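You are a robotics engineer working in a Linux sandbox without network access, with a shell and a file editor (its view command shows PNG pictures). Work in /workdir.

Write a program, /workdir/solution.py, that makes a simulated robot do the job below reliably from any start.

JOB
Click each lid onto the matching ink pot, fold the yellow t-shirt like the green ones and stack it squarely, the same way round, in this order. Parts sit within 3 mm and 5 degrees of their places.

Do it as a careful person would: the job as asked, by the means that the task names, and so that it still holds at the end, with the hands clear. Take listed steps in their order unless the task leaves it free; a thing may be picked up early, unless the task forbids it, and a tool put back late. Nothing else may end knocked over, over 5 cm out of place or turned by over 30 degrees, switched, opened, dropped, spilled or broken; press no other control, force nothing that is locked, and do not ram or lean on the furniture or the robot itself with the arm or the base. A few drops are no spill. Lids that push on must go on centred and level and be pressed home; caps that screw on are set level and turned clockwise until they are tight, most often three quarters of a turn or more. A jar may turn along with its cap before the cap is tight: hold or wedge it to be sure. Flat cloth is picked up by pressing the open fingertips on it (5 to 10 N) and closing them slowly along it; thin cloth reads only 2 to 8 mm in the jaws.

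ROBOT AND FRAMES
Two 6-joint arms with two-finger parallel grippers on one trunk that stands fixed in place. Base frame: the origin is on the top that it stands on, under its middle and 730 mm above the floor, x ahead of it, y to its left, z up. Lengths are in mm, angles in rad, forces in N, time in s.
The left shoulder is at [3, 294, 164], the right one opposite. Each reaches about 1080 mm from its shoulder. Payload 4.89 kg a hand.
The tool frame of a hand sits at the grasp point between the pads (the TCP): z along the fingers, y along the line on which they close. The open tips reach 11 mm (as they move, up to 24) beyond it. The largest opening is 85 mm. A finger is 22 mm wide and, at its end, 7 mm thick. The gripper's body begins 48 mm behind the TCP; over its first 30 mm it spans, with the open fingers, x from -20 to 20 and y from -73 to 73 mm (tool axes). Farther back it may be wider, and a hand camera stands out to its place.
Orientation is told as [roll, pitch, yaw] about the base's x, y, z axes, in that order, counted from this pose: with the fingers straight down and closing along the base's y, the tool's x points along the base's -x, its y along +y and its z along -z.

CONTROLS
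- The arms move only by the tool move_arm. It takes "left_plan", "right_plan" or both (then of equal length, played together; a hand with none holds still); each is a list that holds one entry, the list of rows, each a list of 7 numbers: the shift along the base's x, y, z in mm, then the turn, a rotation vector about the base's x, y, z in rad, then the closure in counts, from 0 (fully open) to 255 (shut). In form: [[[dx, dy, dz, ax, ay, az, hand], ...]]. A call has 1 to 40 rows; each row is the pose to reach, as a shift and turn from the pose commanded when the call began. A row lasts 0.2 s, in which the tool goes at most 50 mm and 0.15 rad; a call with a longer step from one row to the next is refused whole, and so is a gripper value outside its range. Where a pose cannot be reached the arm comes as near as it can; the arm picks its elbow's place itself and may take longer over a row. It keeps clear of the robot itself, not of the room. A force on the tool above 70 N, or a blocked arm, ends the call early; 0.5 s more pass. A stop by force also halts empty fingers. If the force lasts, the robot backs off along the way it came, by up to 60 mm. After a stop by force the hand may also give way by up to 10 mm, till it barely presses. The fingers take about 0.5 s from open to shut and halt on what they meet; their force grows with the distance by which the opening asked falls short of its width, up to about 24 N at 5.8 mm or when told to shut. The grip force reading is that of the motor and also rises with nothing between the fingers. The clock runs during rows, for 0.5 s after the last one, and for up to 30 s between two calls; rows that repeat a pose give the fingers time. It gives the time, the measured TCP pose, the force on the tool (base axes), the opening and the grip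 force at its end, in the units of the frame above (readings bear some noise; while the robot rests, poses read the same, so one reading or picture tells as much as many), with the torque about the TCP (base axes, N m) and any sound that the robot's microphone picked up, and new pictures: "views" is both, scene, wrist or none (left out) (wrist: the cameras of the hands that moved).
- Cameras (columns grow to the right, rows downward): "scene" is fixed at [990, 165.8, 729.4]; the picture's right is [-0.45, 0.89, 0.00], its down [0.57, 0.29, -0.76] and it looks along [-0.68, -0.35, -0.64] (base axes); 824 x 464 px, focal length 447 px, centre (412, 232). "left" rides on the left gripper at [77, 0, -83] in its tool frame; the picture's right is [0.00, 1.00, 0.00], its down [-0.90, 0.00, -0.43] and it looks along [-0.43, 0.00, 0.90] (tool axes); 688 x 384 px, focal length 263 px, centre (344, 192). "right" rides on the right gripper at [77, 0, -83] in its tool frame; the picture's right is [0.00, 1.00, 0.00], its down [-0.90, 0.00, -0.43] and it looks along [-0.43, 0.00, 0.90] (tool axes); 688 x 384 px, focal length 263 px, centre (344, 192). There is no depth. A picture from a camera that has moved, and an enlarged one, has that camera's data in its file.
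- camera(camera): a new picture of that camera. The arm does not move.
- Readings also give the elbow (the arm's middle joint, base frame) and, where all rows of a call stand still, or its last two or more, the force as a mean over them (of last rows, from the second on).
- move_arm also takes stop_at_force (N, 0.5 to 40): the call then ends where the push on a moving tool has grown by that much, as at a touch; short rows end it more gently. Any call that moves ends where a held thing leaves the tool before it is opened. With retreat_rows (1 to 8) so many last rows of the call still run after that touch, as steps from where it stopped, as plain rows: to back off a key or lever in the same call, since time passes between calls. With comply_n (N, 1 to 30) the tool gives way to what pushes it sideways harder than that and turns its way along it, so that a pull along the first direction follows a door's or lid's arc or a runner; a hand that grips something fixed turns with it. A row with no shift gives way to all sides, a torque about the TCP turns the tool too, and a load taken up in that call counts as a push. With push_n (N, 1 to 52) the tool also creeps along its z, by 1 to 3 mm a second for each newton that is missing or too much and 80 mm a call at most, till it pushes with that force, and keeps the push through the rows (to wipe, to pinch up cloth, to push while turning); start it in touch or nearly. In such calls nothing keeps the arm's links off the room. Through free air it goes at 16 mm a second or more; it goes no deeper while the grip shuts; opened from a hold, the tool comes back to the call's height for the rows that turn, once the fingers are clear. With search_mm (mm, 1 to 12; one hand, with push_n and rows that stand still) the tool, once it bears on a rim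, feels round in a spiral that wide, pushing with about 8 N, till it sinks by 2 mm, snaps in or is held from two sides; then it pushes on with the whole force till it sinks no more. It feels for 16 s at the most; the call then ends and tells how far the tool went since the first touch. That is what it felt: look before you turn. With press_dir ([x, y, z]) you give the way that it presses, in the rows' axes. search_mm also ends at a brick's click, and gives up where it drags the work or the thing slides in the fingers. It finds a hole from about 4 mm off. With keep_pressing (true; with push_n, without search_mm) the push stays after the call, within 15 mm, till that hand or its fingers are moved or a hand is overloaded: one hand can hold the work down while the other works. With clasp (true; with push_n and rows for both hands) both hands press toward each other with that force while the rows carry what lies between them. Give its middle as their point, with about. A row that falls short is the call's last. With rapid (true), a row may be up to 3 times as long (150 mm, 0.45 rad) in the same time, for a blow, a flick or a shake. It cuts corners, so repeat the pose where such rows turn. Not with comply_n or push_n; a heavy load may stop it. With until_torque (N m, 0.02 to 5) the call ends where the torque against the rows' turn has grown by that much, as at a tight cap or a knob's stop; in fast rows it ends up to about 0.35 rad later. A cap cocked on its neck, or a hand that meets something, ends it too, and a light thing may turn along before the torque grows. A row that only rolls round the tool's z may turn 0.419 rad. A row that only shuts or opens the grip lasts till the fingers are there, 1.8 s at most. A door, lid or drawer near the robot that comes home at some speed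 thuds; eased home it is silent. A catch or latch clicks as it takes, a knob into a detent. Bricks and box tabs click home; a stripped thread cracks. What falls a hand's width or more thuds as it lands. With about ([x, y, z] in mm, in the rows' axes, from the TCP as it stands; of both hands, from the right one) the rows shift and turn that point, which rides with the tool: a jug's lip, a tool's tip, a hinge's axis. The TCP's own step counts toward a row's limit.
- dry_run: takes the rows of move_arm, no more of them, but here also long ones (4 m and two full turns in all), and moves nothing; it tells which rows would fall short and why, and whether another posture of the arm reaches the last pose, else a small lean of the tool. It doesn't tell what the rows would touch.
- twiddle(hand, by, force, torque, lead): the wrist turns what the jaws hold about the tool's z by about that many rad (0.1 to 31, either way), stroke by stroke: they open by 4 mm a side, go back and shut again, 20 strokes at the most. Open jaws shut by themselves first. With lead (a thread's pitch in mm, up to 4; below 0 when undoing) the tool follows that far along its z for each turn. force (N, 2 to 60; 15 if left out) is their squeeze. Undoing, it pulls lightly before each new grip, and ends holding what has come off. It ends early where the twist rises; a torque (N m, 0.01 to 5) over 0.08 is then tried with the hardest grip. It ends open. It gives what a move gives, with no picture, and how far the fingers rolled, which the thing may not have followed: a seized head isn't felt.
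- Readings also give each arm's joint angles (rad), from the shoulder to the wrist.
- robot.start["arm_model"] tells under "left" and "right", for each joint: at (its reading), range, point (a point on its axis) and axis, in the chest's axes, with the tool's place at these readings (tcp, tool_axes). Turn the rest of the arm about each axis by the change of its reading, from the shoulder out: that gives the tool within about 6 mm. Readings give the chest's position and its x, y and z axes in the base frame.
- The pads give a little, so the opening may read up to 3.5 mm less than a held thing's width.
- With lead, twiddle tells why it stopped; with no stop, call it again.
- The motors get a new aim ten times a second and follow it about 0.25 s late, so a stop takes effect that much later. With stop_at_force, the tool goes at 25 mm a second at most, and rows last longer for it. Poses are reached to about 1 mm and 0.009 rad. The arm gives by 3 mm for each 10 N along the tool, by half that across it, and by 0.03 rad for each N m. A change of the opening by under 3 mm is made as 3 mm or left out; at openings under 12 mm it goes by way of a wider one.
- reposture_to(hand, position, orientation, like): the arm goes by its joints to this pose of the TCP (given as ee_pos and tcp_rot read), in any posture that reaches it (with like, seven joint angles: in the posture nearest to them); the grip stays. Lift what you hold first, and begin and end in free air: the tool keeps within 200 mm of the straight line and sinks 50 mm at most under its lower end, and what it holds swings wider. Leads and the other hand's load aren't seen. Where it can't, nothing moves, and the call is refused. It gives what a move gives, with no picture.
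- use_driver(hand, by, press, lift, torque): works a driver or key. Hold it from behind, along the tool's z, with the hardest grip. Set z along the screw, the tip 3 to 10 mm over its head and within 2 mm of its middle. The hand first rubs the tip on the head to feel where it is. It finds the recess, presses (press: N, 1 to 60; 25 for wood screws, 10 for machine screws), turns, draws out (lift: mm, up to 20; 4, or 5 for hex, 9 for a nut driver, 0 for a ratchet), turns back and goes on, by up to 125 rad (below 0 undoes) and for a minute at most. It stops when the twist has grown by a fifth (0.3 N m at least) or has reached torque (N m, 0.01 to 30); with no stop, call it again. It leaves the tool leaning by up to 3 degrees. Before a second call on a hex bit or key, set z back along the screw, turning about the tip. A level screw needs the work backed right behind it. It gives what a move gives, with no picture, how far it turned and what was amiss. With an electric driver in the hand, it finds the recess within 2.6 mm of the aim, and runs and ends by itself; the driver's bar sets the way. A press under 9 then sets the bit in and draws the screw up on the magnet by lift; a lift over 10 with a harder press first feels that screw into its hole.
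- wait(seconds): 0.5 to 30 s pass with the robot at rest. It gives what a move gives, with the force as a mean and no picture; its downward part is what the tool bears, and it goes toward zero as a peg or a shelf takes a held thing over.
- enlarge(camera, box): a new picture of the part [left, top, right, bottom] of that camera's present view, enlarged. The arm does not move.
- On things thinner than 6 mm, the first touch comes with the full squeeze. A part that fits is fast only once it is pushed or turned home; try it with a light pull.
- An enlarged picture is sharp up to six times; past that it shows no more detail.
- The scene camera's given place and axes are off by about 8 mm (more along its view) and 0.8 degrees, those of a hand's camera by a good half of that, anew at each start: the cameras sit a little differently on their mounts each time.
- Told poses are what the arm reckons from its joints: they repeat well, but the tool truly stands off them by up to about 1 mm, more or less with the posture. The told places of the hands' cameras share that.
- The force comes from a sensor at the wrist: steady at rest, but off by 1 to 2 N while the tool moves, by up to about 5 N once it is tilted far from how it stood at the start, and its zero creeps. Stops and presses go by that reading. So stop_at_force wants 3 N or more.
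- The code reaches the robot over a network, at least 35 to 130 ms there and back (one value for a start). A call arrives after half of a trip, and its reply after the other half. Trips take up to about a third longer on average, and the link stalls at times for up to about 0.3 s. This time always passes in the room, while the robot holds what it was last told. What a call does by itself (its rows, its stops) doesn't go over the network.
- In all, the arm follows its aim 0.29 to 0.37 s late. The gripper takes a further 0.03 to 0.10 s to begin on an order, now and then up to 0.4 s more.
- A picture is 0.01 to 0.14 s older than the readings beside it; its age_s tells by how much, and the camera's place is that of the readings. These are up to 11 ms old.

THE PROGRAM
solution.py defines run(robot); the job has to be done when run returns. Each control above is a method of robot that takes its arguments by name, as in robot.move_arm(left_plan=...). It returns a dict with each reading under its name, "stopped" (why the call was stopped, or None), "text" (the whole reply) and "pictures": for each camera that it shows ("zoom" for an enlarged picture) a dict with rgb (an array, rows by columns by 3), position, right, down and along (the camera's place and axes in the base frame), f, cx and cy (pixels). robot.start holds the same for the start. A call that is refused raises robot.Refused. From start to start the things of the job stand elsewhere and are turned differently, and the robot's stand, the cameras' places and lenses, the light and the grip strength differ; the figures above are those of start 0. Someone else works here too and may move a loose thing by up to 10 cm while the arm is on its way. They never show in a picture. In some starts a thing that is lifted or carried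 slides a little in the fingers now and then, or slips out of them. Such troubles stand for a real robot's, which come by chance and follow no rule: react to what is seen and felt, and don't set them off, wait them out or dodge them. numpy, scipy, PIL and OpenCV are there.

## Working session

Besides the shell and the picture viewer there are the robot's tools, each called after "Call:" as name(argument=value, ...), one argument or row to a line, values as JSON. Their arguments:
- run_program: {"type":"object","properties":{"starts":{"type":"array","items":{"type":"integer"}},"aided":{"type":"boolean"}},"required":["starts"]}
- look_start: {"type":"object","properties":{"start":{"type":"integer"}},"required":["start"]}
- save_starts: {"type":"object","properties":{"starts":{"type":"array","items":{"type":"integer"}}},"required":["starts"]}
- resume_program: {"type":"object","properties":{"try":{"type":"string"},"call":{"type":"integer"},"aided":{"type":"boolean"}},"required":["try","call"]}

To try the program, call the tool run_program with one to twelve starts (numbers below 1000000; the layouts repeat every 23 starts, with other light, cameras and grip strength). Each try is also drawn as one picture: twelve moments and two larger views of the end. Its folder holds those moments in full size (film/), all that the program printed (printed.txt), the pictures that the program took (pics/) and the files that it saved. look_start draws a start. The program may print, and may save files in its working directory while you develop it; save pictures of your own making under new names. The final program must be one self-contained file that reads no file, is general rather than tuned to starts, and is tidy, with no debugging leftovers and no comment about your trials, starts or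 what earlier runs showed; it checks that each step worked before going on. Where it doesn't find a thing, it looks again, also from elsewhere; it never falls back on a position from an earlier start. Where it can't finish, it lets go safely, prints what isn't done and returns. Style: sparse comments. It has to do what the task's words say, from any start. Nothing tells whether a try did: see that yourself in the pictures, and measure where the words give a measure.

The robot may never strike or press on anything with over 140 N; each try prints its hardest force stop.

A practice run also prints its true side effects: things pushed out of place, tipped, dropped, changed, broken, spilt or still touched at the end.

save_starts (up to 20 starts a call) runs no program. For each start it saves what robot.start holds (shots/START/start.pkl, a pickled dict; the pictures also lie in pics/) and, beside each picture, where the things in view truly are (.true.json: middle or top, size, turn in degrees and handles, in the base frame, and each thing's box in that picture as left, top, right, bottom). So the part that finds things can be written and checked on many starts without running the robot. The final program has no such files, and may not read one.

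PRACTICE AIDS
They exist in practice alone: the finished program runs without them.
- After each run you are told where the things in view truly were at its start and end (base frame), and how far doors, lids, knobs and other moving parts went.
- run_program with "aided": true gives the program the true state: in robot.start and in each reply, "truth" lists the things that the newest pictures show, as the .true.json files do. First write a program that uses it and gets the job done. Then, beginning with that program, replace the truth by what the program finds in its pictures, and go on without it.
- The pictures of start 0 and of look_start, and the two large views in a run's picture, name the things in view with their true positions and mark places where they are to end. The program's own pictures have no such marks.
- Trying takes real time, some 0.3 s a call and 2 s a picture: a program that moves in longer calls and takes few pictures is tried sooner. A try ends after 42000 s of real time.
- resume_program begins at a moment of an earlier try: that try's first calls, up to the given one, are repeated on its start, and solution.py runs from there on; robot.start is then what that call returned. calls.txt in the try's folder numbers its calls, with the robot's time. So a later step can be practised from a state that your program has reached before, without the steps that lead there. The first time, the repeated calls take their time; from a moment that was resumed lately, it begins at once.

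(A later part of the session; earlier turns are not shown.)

```bash
cd /workdir && cat src/g_job.py src/h_run.py src/xdev.py src/x12.py
```

```text
# ---------------------------------------------------------------- the shirt

FLAT = both_sides([*SHAPE, (0, HEM[1])])
HUNG = both_sides([(0, 0), (250, 0), (250, 45), (180, 75), (180, 400), (0, 400)])
HALF, PILE_TOP, WINGS = 94.0, 42.0, 447.0
LAND, SHORT, SPAN, TRIES, FOLD, BITE = 12.0, 70.0, 425.0, 16, 226.0, 34.0
HEMIN, TAPER, SCOOP, HEMSCOOP, STIFF, NEAT = 17.0, 6.0, -0.03, -0.12, 12.0, 17.0


def cheapest(choices, enough=1.5):
    """The best of some (extra cost, function that plans a pinch), which are tried in their order."""
    best, least = None, np.inf
    for extra, plan, *purpose in sorted(choices, key=lambda choice: choice[0]):
        if least < extra + enough or np.isinf(extra):
            break
        choice = plan()
        if choice.cost + extra < least:
            best, least = choice, choice.cost + extra
            best.purpose = purpose and purpose[0]
    return best, least


class Shirt:
    def __init__(self, arms, pots):
        self.arms, self.pots = arms, pots
        self.table = self.spot = self.held = self.fetched = self.home = None
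        self.goals = []

    def plan(self, ways, shift=0.0, **options):
        return partial(pinch, self.arms, self.table.things(shift), *ways, **options)

    def ready(self, choices):
        """Brings the hands over the cloth for the best of some pinches that they can do; gives that pinch or None."""
        for _ in range(4):
            grip, cost = cheapest(choices)
            say('ready', cost)  # dev
            if grip is None or grip.approach():
                return grip
        return None

    # looking

    def picture(self, spot, distance, radius, hands=HANDS):
        hand = self.arms.view(at(spot, 0), distance, hands, radius=radius) or "scene"
        pic = self.arms.picture(hand)
        return {**pic, "robot": robot_pixels(self.arms, hand, pic)}

    def look(self, distance=570, radius=230, z=5.0, folded=False, tag=''):
        """The shirt's outline, seen whole if that can be done."""
        best = None
        for attempt in range(4):
            pic = self.picture(self.spot, distance + 40 * attempt, radius + 25 * attempt, HANDS[::1 if attempt % 2 else -1])
            shirt = find_shirt(pic, self.spot, z=z, folded=folded)
            devlook(self, tag, pic, shirt)  # dev
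            if shirt is None:
                seen = find_shirt(self.arms.picture("scene"), self.table.axes.neck, 650, 15.0)
                self.spot = self.table.axes.spot(350 * (attempt - 1), -150) if seen is None else seen.middle
                continue
            self.spot = shirt.middle
            best = shirt if best is None or shirt.cut < best.cut else best
            if best.cut < 25:
                break
        if best is None:
            raise Unfinished("the yellow shirt was not found")
        return best

    def look_pile(self, *spots):
        """Finds the pile; where it is seen about as it was reckoned to be, the reckoning is kept."""
        known = self.table.pile
        for spot in spots or [known.lie.neck + 90 * shift for shift in (0 * Z, *RING[::len(RING) // 4])]:
            for distance in (470, 540):
                pic = self.picture(spot, distance, 150, HANDS[::-1])
                pile = find_pile(pic, spot, 330, PILE_TOP, known)
                devpile(self, pile, pic)  # dev
                if pile is None:
                    break
                centred_view, spot = norm(pile.lie.neck - spot) < 70, pile.lie.neck
                if known and norm(spot - known.lie.neck) < 10 + abs(pile.width - known.width) / 2 and pile.lie.down @ known.lie.down > 0.995:
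                    return known
                if centred_view and pile.cut < 25 and abs(pile.length - FOLD) < 30 and abs(pile.width / 2 - HALF) < 20:
                    self.table.pile = pile
                    return pile
        if known is None:
            raise Unfinished("the pile of green shirts was not found")
        return known

    def survey(self):
        scene = self.arms.picture("scene")
        mat = find_mat(scene)
        spots = [at(spot, 0) for spot in ((450, -250), (450, 200), (250, -600))]
        spot = mat.middle if mat else spots.pop(0)
        for _ in range(4):
            pic = self.picture(spot, 560, 270)
            mat = find_mat(pic, spot)
            if mat and norm(mat.middle - spot) < 70:
                break
            spot = mat.middle if mat else spots.pop(0) if spots else spot
        else:
            raise Unfinished("the table could not be made out")
        self.table = table = Table(rectangle(mat.outline), self.pots)
        _, inner, outer = find_edges(pic, table.axes, table.width / 2)
        table.front = inner + np.clip(outer - inner, 10, 60)
        say('table', table.axes.neck, np.degrees(table.axes.angle), table.length, table.width, inner, outer)  # dev
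        self.home = self.look_pile(*(table.axes.spot(*spot) for spot in ((-350, 90), (-350, -200), (0, 0), (350, 0)))).lie.neck
        seen = find_shirt(scene, table.axes.neck, 650, 30.0)
        self.spot = seen.middle if seen else table.axes.spot(-350, -200)
        self.choose_goals()

    def choose_goals(self):
        """Ranks the places at which the shirt could be folded."""
        table = self.table
        turns = np.radians([0, 7, 14, 21, -7])
        places = [(cost + 8 * abs(skew), goal) for skew in turns
                  for cost, goal in table.places(FLAT, both_sides([(200, 125), (135, 420)]), [np.pi - skew])[:2]]
        self.goals = sorted(((cost + self.fold_cost(goal), goal) for cost, goal in places), key=lambda goal: goal[0])
        say('goals', [(round(c, 1), g.neck[:2], round(np.degrees(g.angle - table.axes.angle))) for c, g in self.goals])  # dev

    def fold_cost(self, lie):
        cost = cheapest(self.half_choices(lie, {s: (s * HALF, HEM[1]) for s in (1, -1)}))[1]
        for s in (-1, 1):
            if np.isfinite(cost):
                cost += cheapest(self.side_choices(lie, s, lie.spot(s * CUFF[0], CUFF[1]), lie.spot(s * HEM[0], HEM[1]), 14.0), 3)[1]
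        return min(cost, 60)

    # spreading

    def fetch(self, shirt, tip, outward):
        """Draws one tip of a heap out toward the middle of the table."""
        radial, floor = heading(tip - shirt.middle), self.table.floor(tip - 12 * outward)
        goal = self.table.within_reach(tip, outward, shirt.middle)
        goal = goal + 20 * unit(self.table.axes.spot(100, 40) - goal)
        choices = []
        for skew in (0, 0.3, -0.3, 0.7, -0.7):
            first = radial - 1.13 + skew
            pick = tip - 12 * level(radial + 0.1) - 4 * level(first)
            near = pick + 0.15 * (goal - pick)
            via = (near + goal) / 2
            for base in BASES.values():
                via = via + max(0.0, 260 - norm((via - base)[:2])) * unit(at(via - base, 0))
            for share in (0.6, 0.2):
                last = first + share * wrap(heading(goal - shirt.middle) - radial)
                way = [stop(pick, floor, first), stop(near, floor + 64, first), stop(via, floor + 80, (first + last) / 2), stop(goal, 12, last)]
                choices.append((8 * abs(skew) + 5 * (0.6 - share), self.plan([way], opening=30, sweep=0)))
        grip = self.ready(choices)
        if grip is None:
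            raise Unfinished("the shirt is out of reach")
        if grip.take():
            grip.move(25)
            self.fetched = at(grip.tips(grip.hands[0]), 0) + 20 * unit(goal - shirt.middle)
            self.spot = (goal + shirt.middle) / 2
        grip.release(34)

    def hang_and_lay(self, grip, most):
        """Lifts, draws the edge between the hands taut, and lays the cloth; true if both hands kept hold of it."""
        if not (grip.take() and grip.move(40, 3) and (width := grip.stretch(most)) and grip.holding()):
            if grip.trail and grip.holders():
                self.fetched = at(grip.ways[grip.holders()[0]][0], 0)
            say('note', 'LOST')  # dev
            grip.undo()
            return False
        say('span', width, most)  # dev
        devpeek(self, 'hang', (grip.tips("left") + grip.tips("right")) / 2 - 200 * Z)  # dev
        grip.widen(width - (2 if width > most - 2 else 8))
        grip.move(18, 6, finish=True)
        laid = grip.move(20, finish=True)
        self.held = [at(grip.tips(h), 0) for h in HANDS]
        self.spot = at(np.mean([way[[4, -1], :2] for way in grip.ways.values()], (0, 1)), 0)
        grip.release()
        return laid

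    def by_cuffs(self, picks, facing, span):
        """Lays the shirt on its front, its neck where it is to be, and draws out the rest by the hem."""
        choices = []
        for cost, goal in self.goals:
            end = goal.spot(-22, max(-40.0, goal.local(self.table.brink(goal, -50))[1]))
            choices += [(cost + 3 * abs(a) + 3 * abs(b), self.plan(lay_ways(picks, facing, end, goal.angle + np.pi, True, 325, span, (a, b), SHORT),
                                                                 opening=34, sweep=0, inward=0.3, strict=5.0), goal)
                        for a in (0, 0.6, -0.6) for b in (0, 0.7, -0.7)]
        grip = self.ready(choices)
        if grip and self.hang_and_lay(grip, span) and norm(self.held[0] - self.held[1]) > span - 35:
            goal = grip.purpose
            shirt = self.look(500, 200, tag='T')
            edge = shirt.outline * [1, 1, 0]
            across, down = goal.local(edge)
            across = across - goal.local(shirt.middle)[0]
            hem = {s: edge[np.argmax(s * across + 1.5 * down - 999 * (s * across > HEM[0] + 30))] for s in (1, -1)}
            if abs((hem[1] - hem[-1]) @ goal.left - 2 * HEM[0]) < 60:
                self.draw_back(goal, hem, min(260.0, down.min() + HEM[1] + 90 - goal.local((hem[1] + hem[-1]) / 2)[1]), 100)
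        return bool(grip)

    def by_edge(self, picks, facing, over, span, most, **options):
        """Lays the shirt out by any two points, if it can toward where it is to be folded."""
        aside = self.table.places(HUNG, both_sides([(span / 2, 20), (span / 2, 380)]), np.arange(-4, 5) * 0.65)
        ends = [(cost, goal.spot(0, HEM[1] - 24), goal.angle) for cost, goal in self.goals if span < 300]
        ends += [(cost + 25 + 4 * abs(wrap(lie.angle - self.table.axes.angle)), lie.neck, lie.angle + np.pi) for cost, lie in aside]
        grip = self.ready([(cost, self.plan(lay_ways(picks, facing, end, angle, over, 415, span), inward=0.3, **options))
                           for cost, end, angle in ends])
        if grip:
            self.hang_and_lay(grip, most)
        return bool(grip)

    def by_tips(self, shirt, attempt):
        """Takes a crumpled shirt by two of its tips, or first draws one of them out."""
        axes = self.table.axes
        for tips in (shirt.tips(), [(p, unit(p - shirt.middle), 0.1) for p in shirt.outline[::20]]):
            tips = [tip for tip in tips if np.isfinite(self.table.floor(tip[0] - 12 * tip[1]))]
            if tips:
                break
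        fetched, held, self.fetched, self.held = self.fetched, self.held, None, None
        if fetched is not None or held:
            first = min(tips, key=lambda tip: norm(tip[0] - (held[attempt % 2] if held else fetched)))
            others = [tip for tip in tips if norm(tip[0] - first[0]) > 220]
            if others and held:
                normal = np.cross(Z, unit(held[0] - held[1]))
                second = max(others, key=lambda tip: abs((tip[0] - first[0]) @ normal) + 300 * tip[2])
                pair = sorted((first, second), key=lambda tip: -tip[0] @ (axes.left + 0.3 * axes.down))
                devpair(self, pair, attempt)  # dev
                picks = [tip - 20 * outward for tip, outward, _ in pair]
                if self.by_edge(picks, heading(picks[0] - picks[1]) - np.pi / 2, True, 380, 490, opening=46, sweep=0):
                    return
            elif others:
                second = max(others, key=lambda tip: unit(tip[0] - first[0]) @ axes.down)
                devpair(self, (first, second), attempt)  # dev
                picks = [first[0] - 15 * first[1], second[0] - 24 * second[1]]
                if self.by_cuffs(picks, heading(picks[0] - picks[1]) - np.pi / 2, WINGS):
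                    return
        self.fetch(shirt, *max(tips, key=lambda tip: tip[0] @ (axes.left + 1.5 * axes.down))[:2])

    def drag(self, choices):
        grip = self.ready([(extra, self.plan(ways, inward=0.2, strict=1.0)) for extra, ways in choices])
        if grip:
            if grip.take() and grip.move(16):
                self.spot = self.spot + 0.6 * at(np.mean([way[-1] - way[0] for way in grip.ways.values()], 0), 0)
            grip.release()
        return bool(grip)

    def draw_back(self, lie, hem, wanted, least):
        """Draws the shirt toward the robot by its hem, which unrolls what is turned under; true if there was room."""
        picks = np.array([hem[s] - 24 * s * lie.left - 24 * lie.down for s in (1, -1)])
        down = lie.local(picks)[1]
        even = picks + np.outer(down.mean() - down, lie.down) + np.outer([3, -3], lie.left)
        say('draw', wanted, down)  # dev
        return self.drag([((wanted - d) / 8, drag_ways(picks, even + d * lie.down, -lie.down))
                          for d in np.arange(wanted, min(wanted, least) - 1, -20)
                          if self.table.clearance(even + (d + 24) * lie.down).min() > -15])

    def draw_on(self, body, distance):
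        """Draws the shirt away from the robot by its shoulders, which opens a pleat; true if the hands could do it."""
        lie = body.lie
        across, down = lie.local(body.shirt.points * [1, 1, 0])
        picks = np.array([lie.spot(u, extent(down, across, u)[0] + 24) for u in (105, -105)])
        lift = np.clip(0.6 * body.short, 16, 110)
        say('forward', distance)  # dev
        return distance > 20 and self.drag([(extra, drag_ways(picks, picks - share * distance * lie.down, lie.down, lift))
                                            for extra, share in ((0, 1), (6, 0.7))])

    def smooth_sleeves(self, body):
        grip = self.ready([(0, self.plan(sleeve_ways(body.lie, body.cuff)))])
        if grip:
            if grip.take() and grip.move(40, 1):
                grip.move(8, ramp=1, stop_at_force=3.5)
            grip.release()
        return bool(grip)

    def flatten(self, body, drags):
        """One more pull at a shirt that lies on its front; false if none is needed or none can be made."""
        table, lie = self.table, body.lie
        ahead = table.front - 15 - table.axes.local(body.shirt.outline)[1].max()
        cost, goal = min(self.goals, key=lambda goal: goal[0] + 60 * abs(wrap(goal[1].angle - lie.angle)))
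        behind = lie.local(body.shirt.outline)[1].min() + 8 - lie.local(goal.neck)[1]
        if body.flat(drags):
            if abs(behind) < 25 or self.fold_cost(lie) < cost + 5:
                return False
            return self.draw_on(body, min(behind, ahead)) if behind > 0 else self.draw_back(lie, body.hem, -behind, 20)
< truncated lines 277-323 >
...])
                for up in (0, 50, 100) for a in (0, 0.6, -0.6) if out[1] > 40]
        for cost, upper in sleeves or [(0, [])]:
            choices += [(cost + more, self.plan(upper + lower)) for more, lower in ends or [(0, [])] if upper + lower]
        return choices

    def half_choices(self, lie, corners):
        return [(slide / 30 + 3 * (scoop == 0), self.plan(half_ways(lie, corners, slide, scoop), opening=46, inward=0.3, strict=1.5))
                for slide in (0, 50) for scoop in (HEMSCOOP, 0)]

    def tuck_choices(self, shirt, lie):
        """Ways to draw in the place at which the strip bulges most."""
        lie, length, width = box_of(shirt, lie)
        across, down = lie.local(shirt.outline * [1, 1, 0])
        k = np.abs(across).argmax()
        bulge, inward = abs(across[k]) - np.clip(width / 2, HALF - 6, HALF + 3), -np.sign(across[k]) * lie.left
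        pick = lie.spot(across[k], np.clip(down[k], 45, length - 20)) + 22 * inward
        say('bulge', bulge, across[k], down[k], width)  # dev
        return [(2 * abs(a), self.plan([side_way(pick, inward, 2 * bulge + 4, 18.0, a)])) for a in (0, 0.6, -0.6) if bulge > 12]

    def fold_in(self, choices):
        grip = self.ready(choices)
        if grip is None:
            return False
        if grip.take():
            for hand, way in grip.ways.items():
                # where only the upper ply is caught, the lower one lags behind
                if self.arms.width(hand) < 2.9 and norm(way[-1, :2] - way[0, :2]) < 130:
                    way[:, :2] += np.outer(np.linspace(0, 14, len(way)), unit(way[-1, :2] - way[0, :2]))
            grip.move(22, finish=True)
        grip.release(floor=6)
        return True

    def fold_sides(self, body):
        """Folds both sides in; gives the strip that this leaves."""
        lie, shirt = body.lie, body.shirt
        for s, z in ((-1, 12.0), (1, 18.0)):
            for _ in range(3):
                cuff, hem = marks_of(shirt, lie)
                choices = self.side_choices(lie, s, cuff[s], hem[s], z)
                if not choices:
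                    break
                if not self.fold_in(choices):
                    raise Unfinished("a side of the shirt is out of reach")
                shirt = self.look(tag='side')
        for _ in range(3):
            if not self.fold_in(self.tuck_choices(shirt, lie)):
                break
            shirt = self.look(tag='side')
        return shirt

    def fold_half(self, shirt, lie):
        """Folds the hem up to the shoulders; false if the strip has lost its shape."""
        for _ in range(4):
            lie, length, width = box_of(shirt, lie)
            lie = Lie(lie.spot(0, 8.0), lie.angle)
            corners = corners_of(shirt, lie)
            say('strip', length, width, corners)  # dev
            if length < 380 or abs(width - 2 * HALF) > 35:
                return False
            grip = self.ready(self.half_choices(lie, corners))
            if grip is None:
                raise Unfinished("the shirt's hem is out of reach")
            if grip.take(9, 12) and grip.move(28, len(grip.ways["left"]) - 5):
                before = corners[1][0] - corners[-1][0] - 2 * HEMIN
                grip.widen(max(before, grip.stretch(min(before + 4 * (HEMIN - 9), 2 * HALF - 14)) - 3))
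                devpeek(self, 'halfway', (grip.tips('left') + grip.tips('right')) / 2 - 70 * Z, 150)  # dev
                if grip.move(28):
                    grip.release(30, 13)
                    self.spot = lie.spot(0, FOLD / 2)
                    return True
            grip.undo()
            shirt = self.look(tag='side')
        return False

    # stacking

    def shove_choices(self, start, toward, distance):
        """Ways to slide the pile, from where its middle is, along one of its axes with the open fingertips."""
        pile, choices = self.table.pile, []
        face = start - ((pile.length if abs(toward @ pile.lie.down) > 0.7 else pile.width) / 2 + 6) * toward
        for flip, pitch in ((0, 0.12), (0, 0.3), (0, 0.55), (np.pi, 0.12), (np.pi, 0.3), (np.pi, 0.55), (np.pi, 0.8)):
            r = lean(tool(heading(toward) + flip), toward, pitch)
            p = face - 11 * (np.cos(pitch) + np.sin(pitch)) * toward + (5 + 11 * (np.cos(pitch) + np.sin(pitch))) * Z
            way = np.array([p + u * toward + z * Z for u, z in ((-30, 110), (-22, 0), (distance / 2, 0), (distance, 0), (distance - 25, 110))])
            for hand in HANDS:
                cost, parking = self.arms.rate(hand, way[None], r)
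                choices.append((cost[0] + 6 * abs(pitch - 0.3) + flip / 3, hand, parking[0], way, r))
        return sorted((choice for choice in choices if np.isfinite(choice[0])), key=lambda choice: choice[0])

    def shove(self, shift):
        arms, pile = self.arms, self.table.pile
        toward, distance = unit(shift), norm(shift)
        if distance < 10:
            return
        for _, hand, parking, way, r in self.shove_choices(pile.lie.neck, toward, distance):
            if arms.enter(hand, way[0], r, parking, 0.0) and arms.possible({hand: [(p, r, 0.0) for p in way[1:]]}):
                done = arms.go(hand, (way[1],), step=25) and arms.go(hand, (way[1] + 30 * toward,), step=8) and arms.go(hand, (way[3],), step=16)
                pile.lie = Lie(pile.lie.neck + max(0.0, distance + (arms.pos(hand) - way[3]) @ toward) * toward, pile.lie.angle)
                say('shove', hand, done, shift, arms.force(hand), odd(arms.last))  # dev
                arms.go(hand, (arms.pos(hand) - 22 * toward,), (arms.pos(hand) - 25 * toward + 110 * Z,), step=25)
                if done:
                    return
                break
        raise Unfinished("the pile could not be moved")

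    def stack_plan(self, lie, corners, shift=0.0):
        pile, length = self.table.pile, (corners[1][1] + corners[-1][1]) / 2
        goal = Lie(pile.lie.spot(0, 4 - length / 2) + shift, pile.lie.angle)
        return self.plan(stack_ways(lie, corners, goal, pile.top), shift, opening=BITE + 14, inward=0.2, stiff=STIFF)

    def bundle(self, lie, floor, tag):
        """The folded shirt: its outline, its axes from the neck, and the corners of its fold."""
        shirt = self.look(415 + floor, 150, 15 + floor, True, tag=tag)
        lie, length, width = box_of(shirt, lie)
        lie = Lie(lie.spot(0, 8.0), lie.angle)
        say('bundle', length, width, corners_of(shirt, lie))  # dev
        return shirt, lie, corners_of(shirt, lie)

    def moves_of_pile(self, shirt, lie, corners):
        """The two pushes, toward the robot and then sideways, that bring the pile within reach of both hands."""
        pile = self.table.pile
        side = pile.lie.left * np.sign((shirt.middle - pile.lie.neck) @ pile.lie.left)
        others = np.vstack([shirt.outline, BASES["right"] + 110 * RING])
        best, least = None, np.inf
        for extra, back, over in sorted((u / 130 + v / 70 + (v > 0), v, u) for u in (0, *range(60, 461, 20)) for v in range(0, 271, 30)):
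            first, second = -back * pile.lie.down, over * side
            end = pile.lie.neck + first + second
            if extra + 1.5 > least or min(pile.distance(others - first - u * second).min() for u in (0, 0.5, 1)) < 12:
                continue
            cost = extra + self.stack_plan(lie, corners, first + second + 14 * (pile.lie.down - side))().cost
            for start, shift in ((pile.lie.neck, first), (end - second, second), (end, -second), (end - second, -first)):
                if cost < least and norm(shift) > 0:
                    cost += min((choice[0] for choice in self.shove_choices(start, unit(shift), norm(shift))), default=np.inf) / 2
            if cost < least:
                best, least = (first, second), cost
        say('moves', least, best)  # dev
        if best is None:
            raise Unfinished("both hands cannot reach the pile")
        return best

    def bring_pile(self, bundle):
        for shift in self.moves_of_pile(*bundle):
            self.shove(shift)
        self.look_pile()

    def return_pile(self, covered):
        for _ in range(3):
            pile = self.table.pile
            if norm(self.home - pile.lie.neck) < 20:
                return
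            for axis in (pile.lie.left, pile.lie.down):
                self.shove(((self.home - pile.lie.neck) @ axis) * axis)
            if covered:
                self.spot = pile.lie.neck
                pile.lie = Lie(self.bundle(pile.lie, pile.top, 'home')[0].middle, pile.lie.angle)
            else:
                self.look_pile()

    def misfit(self, shirt, lie):
        """How far the stacked shirt is from neat: by its corners, its size, what sticks out and its collar."""
        pile = self.table.pile
        size = np.array([pile.width + 6, pile.length + 10])
        lie, length, width = box_of(shirt, lie)
        collar = collar_of(shirt, lie)
        if collar is None:
            return np.inf
        u, v = np.array([[-1, -1, 1, 1], [-1, 1, -1, 1]]) / 2
        corners = pile.lie.local(lie.spot(u * width, (v + 0.5) * length)) - size[:, None] * [u, v]
        sizes = np.ptp(pile.lie.local(shirt.outline), axis=1) - size
        out = np.abs(lie.local(shirt.outline)[0]).max() - width / 2
        say('misfit', *corners, sizes, round(out), round(pile.lie.local(collar)[0]), round(lie.local(collar)[0]))  # dev
        return np.abs([*corners.flat, *(0.85 * sizes), 1.6 * out, 0.8 * pile.lie.local(collar)[0], 0.8 * lie.local(collar)[0]]).max()

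    def stack(self, lie):
        """Turns the folded shirt over onto the pile, and lays it again till it is neat; gives its misfit, if it got there."""
        misfit = None
        shirt, lie, corners = self.bundle(lie, 0.0, 'half')
        drift = self.look_pile().lie.neck - self.home
        self.home = self.home + max(0.0, norm(drift) - 30) * unit(drift)
        for attempt in range(4):
            size = np.array(corners[1]) + corners[-1] * np.array([-1, 1])
            if abs(size[0] - 2 * HALF) > 45 or abs(size[1] / 2 - FOLD) > 50:
                break
            if misfit is None:
                self.bring_pile((shirt, lie, corners))
            pile = self.table.pile
            grip = self.ready([(0, self.stack_plan(lie, corners))])
            if grip is None:
                continue
            if grip.take(9, 12) and min(map(self.arms.width, HANDS)) > 3 and grip.move(22, 3):
                devpeek(self, 'carry', (grip.tips('left') + grip.tips('right')) / 2 - 90 * Z, 170)  # dev
                grip.move(16, finish=True)
                grip.release(30, pile.top)
                self.spot, lie, misfit = pile.lie.neck, pile.lie, np.inf
            else:
                grip.undo()
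            shirt, lie, corners = self.bundle(lie, pile.top * (misfit is not None), 'half' if misfit is None else 'end')
            if misfit is not None:
                devtruth(self, 'laid')  # dev
                misfit = self.misfit(shirt, lie)
                say('note', 'M%.0f' % misfit)  # dev
                if misfit < NEAT + 3 * attempt and (attempt or not RELAY):
                    break
        return misfit

    def put_away(self):
        self.survey()
        for _ in range(3):
            body, misfit = self.spread(), None
            if self.fold_half(self.fold_sides(body), body.lie):
                try:
                    misfit = self.stack(body.lie)
                finally:
                    self.return_pile(misfit is not None)
            if misfit is not None and misfit < 28 or RELAY:
                return
        raise Unfinished("the shirt does not lie neatly folded on the pile")


# ---------------------------------------------------------------- the job

def stand_clear(arms):
    """Sets down what a hand still holds, and takes both hands up."""
    for hand in HANDS:
        if arms.grip[hand] > 250 and arms.width(hand) > 1:
            arms.go(hand, (at(arms.pos(hand), 30),), step=5, stop_at_force=4)
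            arms.go(hand, (None, None, counts(50)))
    for hand in HANDS:
        if arms.pos(hand)[2] < 170:
            arms.go(hand, (at(arms.pos(hand), 190),), step=30)


def run(robot):
    arms, undone = Arms(robot), []
    arms.robot = Spy(robot)  # dev

    def attempt(step, *args):
        try:
            step(*args)
        except (Unfinished, robot.Refused, ArithmeticError, LookupError, ValueError, cv2.error) as trouble:
            devtrouble()  # dev
            undone.append(str(trouble))
            stand_clear(arms)

    pots = Pots(arms)
    attempt(pots.survey)
    for colour in pots.order:
        if LIDS:  # dev
            attempt(pots.close, colour)  # dev
    shirt = Shirt(arms, list(pots.pots.values()))
    attempt(shirt.put_away)
    stand_clear(arms)
    devend(shirt)  # dev
    print("Not done: " + "; ".join(undone) if undone else "Done.")
N = [0]
def devlook(self, tag, pic, shirt):
    N[0] += 1
    t = truth(self.arms.robot.last_camera, 'yellow')
    keep('v_%02d%s' % (N[0], tag), pic, t)
    self.last_truth = t and t[0]
    say('look', N[0], tag, 't=%.0f' % self.arms.last['time_s'], shirt and shirt.cut, t and {k: v for k, v in t[0].items() if k in ('own_corners', 'lies_open', 'neck', 'top_z')})
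def devpeek(self, tag, spot, half=260):
    N[0] += 1
    peek(self.arms, '%02d%s' % (N[0], tag), spot, half)
def devpile(self, p, pic):
    t = truth(self.arms.robot.last_camera, 'folded green')
    N[0] += 1
    keep('p_%02d' % N[0], pic, t)
    say('pile', p and (p.lie.neck[:2], round(np.degrees(p.lie.angle), 1), round(p.length), round(p.width), p.cut), [(x['centre'][:2], x['yaw'] - 90) for x in t])
def devtruth(self, tag):
    r = self.arms.robot.camera(camera='scene')
    g, y = truth(r, 'folded green'), truth(r, 'yellow')
    if g and y:
        t = max(g, key=lambda x: x['centre'][2]); l = Lie(t['centre'], np.radians(t['yaw'] - 90))
        say('truth', tag, 'corners', np.array(l.local(np.array(y[0]['corners']))).T.round().tolist(), 'neck', np.array(l.local(np.array(y[0]['neck']))), 'top', y[0]['top_z'], [(x['centre'][:2], x['yaw'] - 90) for x in g])
CHEAT = False
def devpair(self, pair, attempt):
    t = getattr(self, 'last_truth', None)
    if t:
        oc = np.array(t['own_corners'])
        say('pair', [['hem0', 'hem1', 'cuff2', 'cuff3'][norm((oc - p[0])[:, :2]).argmin()] + ':%.0f' % norm((oc - p[0])[:, :2]).min() for p in pair], 'apart', round(norm(pair[0][0] - pair[1][0])))
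    return pair
class Spy:
    def __init__(s, robot): s.r = robot; s.last_camera = {}
    def __getattr__(s, k): return getattr(s.r, k)
    def camera(s, **k):
        s.last_camera = s.r.camera(**k); return s.last_camera

LIDS = True
def devtrouble():
    import traceback
    say(traceback.format_exc()[-600:])
def devend(S):
    if S.table and S.table.pile:
        devtruth(S, 'home')
        devpeek(S, 'end', S.table.pile.lie.neck + 50 * Z, 170)
    say('end t=%.0f' % S.arms.last['time_s'])

RELAY, TRIES = True, 7
```

```bash
cd /workdir && sed -n 268,330p src/g_job.py
```

```text
        """One more pull at a shirt that lies on its front; false if none is needed or none can be made."""
        table, lie = self.table, body.lie
        ahead = table.front - 15 - table.axes.local(body.shirt.outline)[1].max()
        cost, goal = min(self.goals, key=lambda goal: goal[0] + 60 * abs(wrap(goal[1].angle - lie.angle)))
        behind = lie.local(body.shirt.outline)[1].min() + 8 - lie.local(goal.neck)[1]
        if body.flat(drags):
            if abs(behind) < 25 or self.fold_cost(lie) < cost + 5:
                return False
            return self.draw_on(body, min(behind, ahead)) if behind > 0 else self.draw_back(lie, body.hem, -behind, 20)
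        if body.rough < 9 or body.short > 130:
            wanted = body.short + 30
            if ahead > 0.7 * wanted and self.draw_on(body, min(ahead, max(wanted, behind))):
                return True
            return self.draw_back(lie, body.hem, max(wanted + 10 - ahead, 40), 30)
        wanted = 2 * (max(body.short, 0) + body.rough) + 15
        return self.draw_back(lie, body.hem, wanted, 0.6 * wanted if ahead > 50 else 30) or self.draw_on(body, min(ahead, wanted))

    def spread(self):
        """Lays the shirt out flat on its front, with its neck away from the robot."""
        smoothed, shorts = False, []
        for attempt in range(TRIES):
            shirt = self.look(*((450, 170, 8.0) if self.fetched is not None else () if attempt else (420, 130, 12.0)), tag='spread')
            body = Body(shirt)
            lie = body.lie
            say('body', round(body.fit, 2), np.round([body.short, body.rough]), body.print, round(body.span), shirt.area, lie.neck[:2], round(np.degrees(wrap(lie.angle - self.table.axes.angle - np.pi))))  # dev
            if body.fit < 0.86:
                self.by_tips(shirt, attempt)
                continue
            self.fetched, face_down = None, body.print < 400
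            if face_down and body.short < 200 and lie.down @ self.table.axes.down < -0.8:
                stuck = len(shorts) > 5 or len(shorts) > 1 and body.short > max(shorts[-2] - 12, 40)
                if not stuck and self.flatten(body, len(shorts)):
                    shorts.append(body.short)
                    continue
                if body.flat(6):
                    if body.span > SPAN or smoothed or not self.smooth_sleeves(body):
                        return body
                    smoothed = True
                    continue
            shorts = []
            if body.flat(6) and face_down and self.by_cuffs([body.cuff[s] - 22 * s * lie.left for s in (1, -1)], lie.angle + np.pi, WINGS + 25):
                continue
            picks = [body.hem[s] - 18 * s * lie.left - 24 * lie.down for s in (1, -1)]
            if not self.by_edge(picks, lie.angle + np.pi, not (face_down and body.flat(6)), 284, 350):
                self.by_tips(shirt, attempt)
        raise Unfinished("the shirt could not be spread out")

    # folding

    def side_choices(self, lie, s, cuff, hem, z):
        """Ways to fold in a side by its sleeve and its lower end, or by the one of these that still lies out."""
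        inward, choices = -s * lie.left, []
        out = [s * lie.local(p)[0] - HALF for p in (cuff, hem)]
        sleeves = [(2 * abs(a), [side_way(cuff + 32 * inward + 10 * lie.down, inward, 2 * out[0] - 66, z, a)])
                   for a in (0, 0.6, -0.6) if out[0] > 55]
        ends = [(up / 25 + 2 * abs(a), [side_way(hem + 26 * inward - (16 + up) * lie.down, inward, 2 * (out[1] + TAPER * (up == 0)) - 54, 11.0, a)])
                for up in (0, 50, 100) for a in (0, 0.6, -0.6) if out[1] > 40]
        for cost, upper in sleeves or [(0, [])]:
            choices += [(cost + more, self.plan(upper + lower)) for more, lower in ends or [(0, [])] if upper + lower]
        return choices

    def half_choices(self, lie, corners):
        return [(slide / 30 + 3 * (scoop == 0), self.plan(half_ways(lie, corners, slide, scoop), opening=46, inward=0.3, strict=1.5))
```

```bash
cd /workdir && cat src/e_hands.py src/f_shirt.py
```

```text
# ---------------------------------------------------------------- handling cloth
# A stop on a hand's way is (x, y, z, facing, tilt): where the fingertips are, the direction along which they close,
# and how far the fingers point back against that direction.
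# A style is (flip, pitch at the pinch, pitch afterwards, share of the tilt that is made).

LEANS = (0, -0.3, 0.3, -0.6, 0.6, -0.85, 0.85)
STYLES = np.array([(flip, a, b, share) for flip in (0, 1) for a in LEANS for b in LEANS for share in (1, 0.5, 0, -0.5)
                   if abs(a - b) < 0.7])


def stop(point, z, facing, tilt=0.0):
    return np.array([point[0], point[1], z, facing, tilt], float)


def arc(start, end, facing, rise, z, tilt):
    """The stops that take an edge over a crease."""
    return np.array([stop(start + (end - start) * (1 - np.cos(np.pi * u)) / 2, rise * np.sin(np.pi * u) + z * u, facing, tilt * u)
                     for u in np.linspace(0, 1, 7)])


def along(stops, steps):
    return np.stack([np.interp(steps, np.arange(len(stops)), column) for column in np.transpose(stops)], 1)


def cloth_poses(stops, flip, pitch, share):
    """Tool poses for stops; a pitch above zero points the fingers to the right of the facing."""
    stops = np.asarray(stops, float)
    facing, tilt, pitch, flip = np.broadcast_arrays(stops[..., 3], stops[..., 4] * share, pitch, flip)
    euler = np.stack([-pitch, -tilt, facing - np.pi / 2], -1).reshape(-1, 3)
    r = Rotation.from_euler("yxz", euler).as_matrix().reshape(facing.shape + (3, 3)) @ DOWN
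    corner = np.clip(pitch / 0.3, -1, 1)[..., None] * 6 * r[..., 0]
    p = stops[..., :3] - TIP_SHUT * r[..., 2] - corner + 5 * np.abs(np.sin(pitch))[..., None] * Z
    return p, r * np.where(flip[..., None, None] > 0, [-1.0, -1.0, 1.0], 1.0)


def jaw_shift(r, facing, width, sweep):
    """How a hand has to stand off when open, so that its lower tip keeps its height and, with sweep, one tip its place."""
    shorter = (TIP_SHUT + 32.4 - np.sqrt(57 ** 2 - (width / 2 - 6) ** 2)) * r[:, 2]
    ahead = width / 2 * r[:, 1] * np.sign(r[:, 1] @ level(facing))
    return at(shorter - sweep * ahead, shorter[2] + abs(ahead[2]))


def style_costs(hand, stops, inward, strict, stiff, things):
    """For each style, the joint angles along a way that begins with a pinch, and what it costs."""
    steps = np.arange(0, len(stops) - 0.9, 0.5)
    pitch = STYLES[:, 1:2] + (STYLES[:, 2:3] - STYLES[:, 1:2]) * np.clip((steps - 1) / min(3, len(stops) - 3), 0, 1)
    share = 1 + (STYLES[:, 3:] - 1) * np.clip(steps - 1, 0, 1)
    q = joints(hand, *cloth_poses(along(stops, steps), STYLES[:, :1], pitch, share))
    wish = 4 * STYLES[:, 1] ** 2 + 2 * (STYLES[:, 2] - inward) ** 2 + strict * (1 - STYLES[:, 3]) ** 2
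    wish += stiff * (STYLES[:, 2] - STYLES[:, 1]) ** 2
    cost = np.full(len(STYLES), np.inf)
    fit = (np.nan_to_num(np.abs(np.diff(q, axis=1)).max((1, 2)), nan=9) < 2.2) & (wish < 12)
    fit &= (np.minimum(q - LIMITS[0], LIMITS[1] - q) > -0.02).all((1, 2))
    if fit.any():
        rows = q[fit].reshape(-1, 6)
        spare = np.minimum(room(hand, rows), gaps(part(limbs(hand, rows)[2], slice(4, -1)), things).min((1, 2)) - 4)
        spare = spare.reshape(fit.sum(), -1).min(1)
        cost[fit] = np.where(spare > -4, (np.maximum(20 - spare, 0) / 12) ** 2, np.inf)
    return q, cost + wish


class Pinch:
    """One or both hands on the cloth, from the choice of their postures to letting go."""

    def __init__(self, arms, ways, things, opening=38.0, sweep=1.0, inward=0.0, strict=2.0, stiff=0.0):
        self.arms, self.ways, self.hands = arms, {h: np.array(way) for h, way in ways.items()}, list(ways)
        self.opening, self.sweep = opening, sweep
        self.cost, self.style, self.parking, self.now, self.gone, self.trail = np.inf, {}, None, {}, 0, []
        found = {}
        for hand, way in self.ways.items():
            toward = self.ways.get(OTHER[hand], way)[-1, :2] - way[-1, :2]
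            above = way[0] + [*(-sweep * opening / 2 * level(way[0, 3])[:2]), 80, 0, 0]
            after = way[-1] + [*(48 * np.sign(way[-1, 4]) * level(way[-1, 3])[:2]), 80, 0, 0]
            side = np.sign(toward @ level(way[-1, 3] - np.pi / 2)[:2])
            q, cost = style_costs(hand, np.vstack([above, way, after]), inward * side, strict, stiff, things)
            for angles in (angles for which, angles in arms.refused if which == hand):
                cost = cost + 5 * np.exp(-(np.nan_to_num(norm(q - angles), nan=9).min(1) / 0.25) ** 2)
            cost = cost + 0.05 * np.nan_to_num(np.abs(q[:, 0] - arms.angles(hand)).sum(1))
            found[hand] = [(cost[k], k, q[k]) for k in np.argsort(cost)[:36] if np.isfinite(cost[k])]
            if not found[hand]:
                return
        hand, other = self.hands[0], OTHER[self.hands[0]]
        partners = found.get(other, [(0, None, arms.angles(other))] + [(0.4, a, parked(a)) for a in PARKING])
        first = [(cost, k, part(limbs(hand, q)[2], slice(1, None))) for cost, k, q in found[hand]]
        second = [(cost, k, limbs(other, q)[2]) for cost, k, q in partners]
        for (a, k, body), (b, j, beside) in sorted(((a, b) for a in first for b in second), key=lambda ab: ab[0][0] + ab[1][0]):
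            if a + b >= self.cost:
                break
            spare = gaps(body, beside).min() - 24
            cost = a + b + (max(20 - spare, 0) / 12) ** 2
            if spare > -4 and cost < self.cost:
                self.cost, self.style = cost, {hand: STYLES[k]}
                if other in ways:
                    self.style[other] = STYLES[j]
                else:
                    self.parking = j

    def poses(self, hand, stops, gone):
        flip, pitch, later, share = self.style[hand]
        pitch = pitch + (later - pitch) * np.clip(gone / min(3, len(self.ways[hand]) - 1), 0, 1)
        return cloth_poses(stops, flip, pitch, 1 + (share - 1) * np.clip(gone, 0, 1))

    def opened(self, hand, width):
        p, r = self.poses(hand, self.ways[hand][0], 0)
        return p + jaw_shift(r, self.ways[hand][0, 3], width, self.sweep), r, counts(width)

    def approach(self):
        """Brings the open hands over their places; true if the arms can go the whole way from there."""
        arms = self.arms
        low = {h: self.opened(h, self.opening) for h in self.hands}
        above = {h: (p + 75 * Z, r, grip) for h, (p, r, grip) in low.items()}
        if self.parking is not None:
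            spot, axes, _ = limbs(OTHER[self.hands[0]], parked(self.parking))
            above[OTHER[self.hands[0]]] = (spot[0], axes[0], None)
        if not arms.travel_both(above):
            return False
        steps = np.arange(0, len(self.ways[self.hands[0]]) - 0.9, 0.5)
        return arms.possible({h: [low[h], *((*pose, 255.0) for pose in zip(*self.poses(h, along(way, steps), steps)))]
                              for h, way in self.ways.items()})

    def take(self, push=7.0, depth=8.0):
        """Presses the open fingertips on the cloth and shuts them along it; true if every hand holds some."""
        arms = self.arms
        widths = np.r_[self.opening, np.linspace(self.opening, 0, int(np.ceil(self.opening / 11)) + 1), 0]
        rows = {h: [self.opened(h, width) for width in widths] for h in self.hands}
        self.now = {h: self.ways[h][0] for h in self.hands}
        if arms.follow(arms.route({h: [(rows[h][0][0] + (depth + z) * Z,) for z in (18, 0)] for h in self.hands}, 30)):
            grips = [counts(self.opening)] + [grip for *_, grip in rows[self.hands[0]]]
            arms.follow({h: [(p + depth * Z, r, grip) for (p, r, _), grip in zip(path, grips)] for h, path in rows.items()},
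                        push_n=push, press_dir=[0.0, 0.0, -1.0])
        say('pinch', {h: (self.style[h], self.tips(h), arms.width(h)) for h in self.hands}, odd(arms.last))  # dev
        return self.holding()

    def holders(self):
        return [h for h in self.hands if 1.0 < self.arms.width(h) < 30 and self.arms.grip[h] > 250]

    def holding(self):
        return self.holders() == self.hands

    def play(self, ways, step, ramp=3, onward=1, finish=False, **options):
        """Goes through stops, easing in and out; with finish, also after one of the hands has lost the cloth."""
        arms = self.arms
        ways = {h: np.vstack([self.now[h], ways[h]]) for h in self.hands}
        count = len(ways[self.hands[0]])
        fine = np.linspace(0, count - 1, 8 * count - 7)
        legs = []
        for hand, way in ways.items():
            p, r = self.poses(hand, along(way, fine), self.gone + onward * fine)
            legs += [norm(np.diff(p, axis=0)) / step, norm(rotvec(r[1:] @ r[:-1].transpose(0, 2, 1))) / 0.135]
        clock = np.r_[0, np.cumsum(np.max(legs, 0) + 1e-6)]
        n = 1
        while (pace := np.minimum(np.minimum(np.arange(n) + 1, n - np.arange(n)) / ramp, 1)).sum() < clock[-1]:
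            n += 1
        steps = np.interp(np.cumsum(pace) / pace.sum() * clock[-1], clock, fine)
        poses = {h: self.poses(h, along(way, steps), self.gone + onward * steps) for h, way in ways.items()}
        row = 0
        for _ in self.hands:
            rows = {h: [(*pose, 255.0) for pose in zip(p[row:], r[row:])] for h, (p, r) in poses.items()}
            lead = arms.route({h: [path[0]] for h, path in rows.items()})
            done = arms.follow({h: lead[h] + path[1:] for h, path in rows.items()}, **options)
            say('move', done, {h: (self.tips(h), arms.width(h), arms.force(h)) for h in self.hands}, odd(arms.last))  # dev
            row = n - 1 if done else int(np.argmin(sum(norm(p - arms.pos(h)) for h, (p, _) in poses.items())))
            if not (finish and "left the tool" in arms.last["text"] and self.holders()):
                break
        self.trail += [{h: (p[k], r[k], 255.0) for h, (p, r) in poses.items()} for k in range(row + 1)]
        self.gone += onward * (count - 1)
        self.now = {h: along(way, steps)[row] for h, way in ways.items()}
        return done and self.holding()

    def move(self, step, until=None, **options):
        """Goes on through the planned stops; true if the cloth is still held."""
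        return self.play({h: way[self.gone + 1:until and until + 1] for h, way in self.ways.items()}, step, **options)

    def apart(self, stops, hand):
        d = stops[hand] - stops[OTHER[hand]]
        return d * [1, 1, 0, 0, 0] / norm(d[..., :2])[..., None]

    def stretch(self, most):
        """Draws the hands apart till the cloth is taut, to some width at most; gives the width."""
        spare = (most - norm((self.now["left"] - self.now["right"])[:2])) / 2
        if spare > 2:
            self.play({h: [self.now[h] + spare * self.apart(self.now, h)] for h in HANDS}, 5, 1, 0, stop_at_force=3.5)
        return norm(self.tips("left") - self.tips("right"))

    def widen(self, width):
        """Sets how far apart the hands are at the stops still to come."""
        extra = (width - norm((self.ways["left"] - self.ways["right"])[:, :2]))[:, None] / 2
        self.ways = {h: way + extra * self.apart(self.ways, h) for h, way in self.ways.items()}

    def undo(self):
        """Goes back the way it came, and lets go there."""
        arms = self.arms
        if self.trail and self.holders():
            if arms.follow(arms.route({h: [rows[h] for rows in self.trail[::-1]] for h in self.hands})):
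                self.now = {h: way[0] * [1, 1, 1, 1, 0] for h, way in self.ways.items()}
        self.release()

    def tips(self, hand):
        p, r = self.arms.pose(hand)
        flip, _, pitch, _ = self.style[hand]
        return p + TIP_SHUT * r[:, 2] + (1 - 2 * flip) * np.clip(pitch / 0.3, -1, 1) * 6 * r[:, 0]

    def release(self, opening=26.0, floor=0.0):
        """Opens, and draws the lower finger out from under the cloth."""
        arms, ways = self.arms, {}
        for hand, (*_, facing, tilt) in self.now.items():
            p, r = arms.aim[hand]
            low = (p + TIP_SHUT * r[:, 2])[2] - (opening / 2 + 7) * abs(r[2, 1]) - 11 * abs(r[2, 0])
            p = p + max(0.0, floor + 2 - low) * Z
            away = 40 * np.sign(tilt) * bool(self.trail) * level(facing)
            ways[hand] = [(p, r, counts(opening)), (p, r), (p + away + 6 * Z, r), (p + away + 70 * Z, r)]
        if ways:
            arms.follow(arms.route(ways, 25))
        self.now = {}


def pinch(arms, things, *ways, **options):
    """The better way to share one or two ways between the hands."""
    orders = [(h,) for h in HANDS] if len(ways) == 1 else [HANDS, HANDS[::-1]]
    return min((Pinch(arms, dict(zip(order, ways)), things, **options) for order in orders), key=lambda choice: choice.cost)


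# ---------------------------------------------------------------- the shirt's ways

def lay_ways(picks, facing, end, angle, over, hang, span, skews=(0, 0), short=0.0):
    """Two hands' stops that lift the cloth by two points and draw it out over the table toward an end.

    With over, the hands go on across where the cloth lay. With short, they come down so much sooner and more steeply."""
    d, middle = level(angle), at(np.mean(picks, 0), 0)
    later = facing + wrap(angle + np.pi * (not over) - facing)
    apart = min(norm(picks[0] - picks[1]) / 2, span / 2 - 40)
    run = hang + 55 - short
    ways = []
    for pick, skew in zip(picks, skews):
        side, sign = np.sign((pick - middle) @ level(facing + np.pi / 2)), 1 if over else -1
        first, across = side * level(facing + np.pi / 2), side * level(later + np.pi / 2)
        mid = (facing + later) / 2
        ways.append([stop(pick, 0, facing + skew), stop((pick + middle + apart * first) / 2, 0.45 * hang, facing + skew / 2),
                     stop((middle + end - run * d) / 2 + side * apart * level(mid + np.pi / 2), hang + 20, mid, 0.15 * sign),
                     stop(end - run * d + apart * across, hang + 30, later, 0.3 * sign),
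                     *(stop(end + (s - run) * d + span / 2 * across, z, later, t * sign) for s, z, t in
                       ((0, hang + 30, 0.3), (35, hang - 5, 0.3), (110, hang - 55, 0.3), (hang - 75, 145, 0.3), (run, 12, 0.6)))])
    return ways


def drag_ways(picks, ends, inward, lift=16.0):
    """Stops that draw the cloth over the table by an edge."""
    return [[stop(pick + u * (end - pick), z, heading(inward), tilt)
             for u, z, tilt in ((0, 0, SCOOP), (0.12, lift, -0.2), (0.8, lift, -0.4), (1, 8, -0.6))]
            for pick, end in zip(picks, ends)]


def sleeve_ways(lie, cuffs):
    """Stops that draw both sleeves out flat."""
    ways = []
    for s in (1, -1):
        facing = heading(-s * lie.left)
        start, end = (p - 28 * s * lie.left + 10 * lie.down for p in (cuffs[s], lie.spot(s * CUFF[0], CUFF[1])))
        ways.append([stop(start, 0, facing), stop(start, 12, facing, -0.15), stop(end, 8, facing, -0.45)])
    return ways


def side_way(pick, inward, distance, z, skew):
    """Stops that fold a point of one side in."""
    way = arc(pick, pick + distance * inward, heading(inward), 0.37 * distance + 7, z, 0.6)
    way[:, 3] += np.linspace(skew, 0.6 * skew, len(way))
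    way[0, 4] = SCOOP
    return way


def half_ways(lie, corners, slide, scoop):
    """Stops that take the strip by the corners of its hem, draw it on by some mm, and bring the hem to the shoulders."""
    half, ways = (corners[1][0] - corners[-1][0]) / 2, []
    for s, (across, down) in corners.items():
        pick, end = lie.spot(across - s * HEMIN, down - 32), lie.spot(s * (half - HEMIN), 2 * FOLD + 10 - down + slide)
        way = arc(pick + slide * lie.down, end, lie.angle + np.pi, 135, 26, 0.6)
        ways.append([stop(pick, 0, way[0, 3], scoop), *[way[0] + [0, 0, 14, 0, 0]] * (slide > 0), *way[1:]])
    return ways


def stack_ways(lie, corners, goal, top):
    """Stops that lift the folded shirt by its fold and draw it over the pile, its neck to come where some axes begin."""
    sign = 1 if lie.down @ goal.down < 0 else -1
    floor, hang, facing = top * (sign < 0), (corners[1][1] + corners[-1][1]) / 2 - 3, lie.angle + np.pi
    later = facing + wrap(goal.angle - facing, np.pi)
    drawn = ((hang + 45, hang + top + 10, 0), (hang + 45, hang, 0.1), (hang - 15, hang + top - 90, 0.25),
             (0.45 * hang, top + 75, 0.45), (20, top + 26, 0.6), (0, top + 13, 0.6))
    ways = []
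    for s, (across, down) in corners.items():
        pick, end = lie.spot(across - 17 * s, down - BITE), goal.spot(sign * (17 * s - across), down - BITE + LAND)
        ways.append([stop(pick, floor, facing), stop(pick - 0.25 * hang * lie.down, 0.62 * hang + floor, facing),
                     stop(pick - 0.6 * hang * lie.down, hang + top + 10, facing),
                     *(stop(end - back * goal.down, z, later, sign * tilt) for back, z, tilt in drawn)])
    return ways


class Table:
    """Where cloth may lie: on and behind the mat, clear of the pile, the pots and the robot."""

    def __init__(self, mat, pots):
        middle, angle, self.length, self.width = mat
        angle += np.pi / 2 if level(angle + np.pi / 2) @ (middle - BASES["right"] / 2) > 0 else -np.pi / 2
        self.axes, self.pots, self.front, self.pile = Lie(middle, angle), np.array(pots).reshape(-1, 3), self.width / 2, None

    def things(self, shift=0.0):
        """The pots and the pile, this perhaps shifted, as capsules."""
        pile, z = self.pile, self.pile.top / 2
        across = np.linspace(-1, 1, 5) * (pile.width / 2 - z + 5)
        ends = [np.vstack([pile.lie.spot(across, 0 * across + s * (pile.length / 2 - z + 7)) + shift + z * Z,
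                           self.pots * [1, 1, 0] + (21 + s) * Z]) for s in (1, -1)]
        return *ends, np.r_[[z] * 5, [22.0] * len(self.pots)]

    def floor(self, point):
        """The height of what bears the cloth at a point; NaN where fingers are not to go down."""
        beside = self.pile.distance(point)
        if abs(beside) < 28 or any(norm((point - pot)[:2]) < 65 for pot in self.pots) or self.axes.local(point)[1] > self.front - 15:
            return np.nan
        return self.pile.top * (beside < 0)

    def clearance(self, points):
        across, ahead = self.axes.local(points)
        spare = [self.front - 8 - ahead, ahead + self.width / 2 + 260, self.length / 2 + 35 - across, self.length / 2 + 60 + across,
                 self.pile.distance(points) - 20, norm(points[..., :2]) - 75]
        spare += [norm((points - base)[..., :2]) - 100 for base in BASES.values()]
        spare += [norm((points - pot)[..., :2]) - 50 for pot in self.pots]
        return np.min(spare, 0)

    def places(self, shape, grips, turns):
        """Lies in which a shape is clear and both arms are likely to reach some points, the best first."""
        offsets = np.stack(np.meshgrid(np.arange(-160, 181, 10.0), np.arange(-260, 121, 10.0)), -1).reshape(-1, 2)
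        middles = self.axes.spot(*offsets.T)
        found = []
        for angle in self.axes.angle + np.array(turns):
            lie = Lie(-shape[:, 1].mean() * level(angle), angle)
            spare = self.clearance(middles[:, None] + lie.spot(*shape.T)).min(1)
            points = (middles[:, None] + lie.spot(*grips.T))[..., :2]
            reach = np.stack([norm(points - base[:2]) for base in BASES.values()] + [norm(points) + 60])
            cost = (np.maximum(20 - spare, 0) / 18) ** 2 + ((np.maximum(360 - reach, 0) / 110) ** 2).sum(0).max(1)
            cost += ((np.maximum(reach[:2] - 780, 0) / 160) ** 2).sum(0).max(1)
            cost[spare < -2] = np.inf
            for _ in range(3):
                k = cost.argmin()
                if np.isfinite(cost[k]):
                    found.append((cost[k], Lie(middles[k] + lie.neck, angle)))
                cost[norm(middles - middles[k]) < 45] = np.inf
        return sorted(found, key=lambda place: place[0])

    def within_reach(self, tip, outward, middle):
        """A free spot that both hands reach, to which a short drag draws a tip out of a heap."""
        spots = self.axes.spot(*np.mgrid[-400:400:10.0, -400:300:10.0].reshape(2, -1))
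        reach = [norm((spots - base)[:, :2]) for base in BASES.values()]
        excess = np.max([np.max(reach, 0) - 880, 310 - np.min(reach, 0), 60 - self.clearance(spots), 290 - norm(spots - middle)], 0)
        return spots[np.argmin(norm(spots - tip - 60 * outward) + 5 * np.maximum(excess, 0))]

    def brink(self, lie, beyond):
        """Where the middle line of some axes passes the table's edge by so many mm."""
        return lie.spot(0, (self.front + beyond - self.axes.local(lie.neck)[1]) / (lie.down @ self.axes.down))


def both_sides(points):
    points = along(np.array(points, float), np.arange(0, len(points) - 0.9, 1 / 3))
    return np.vstack([points, points * [-1, 1]])
```

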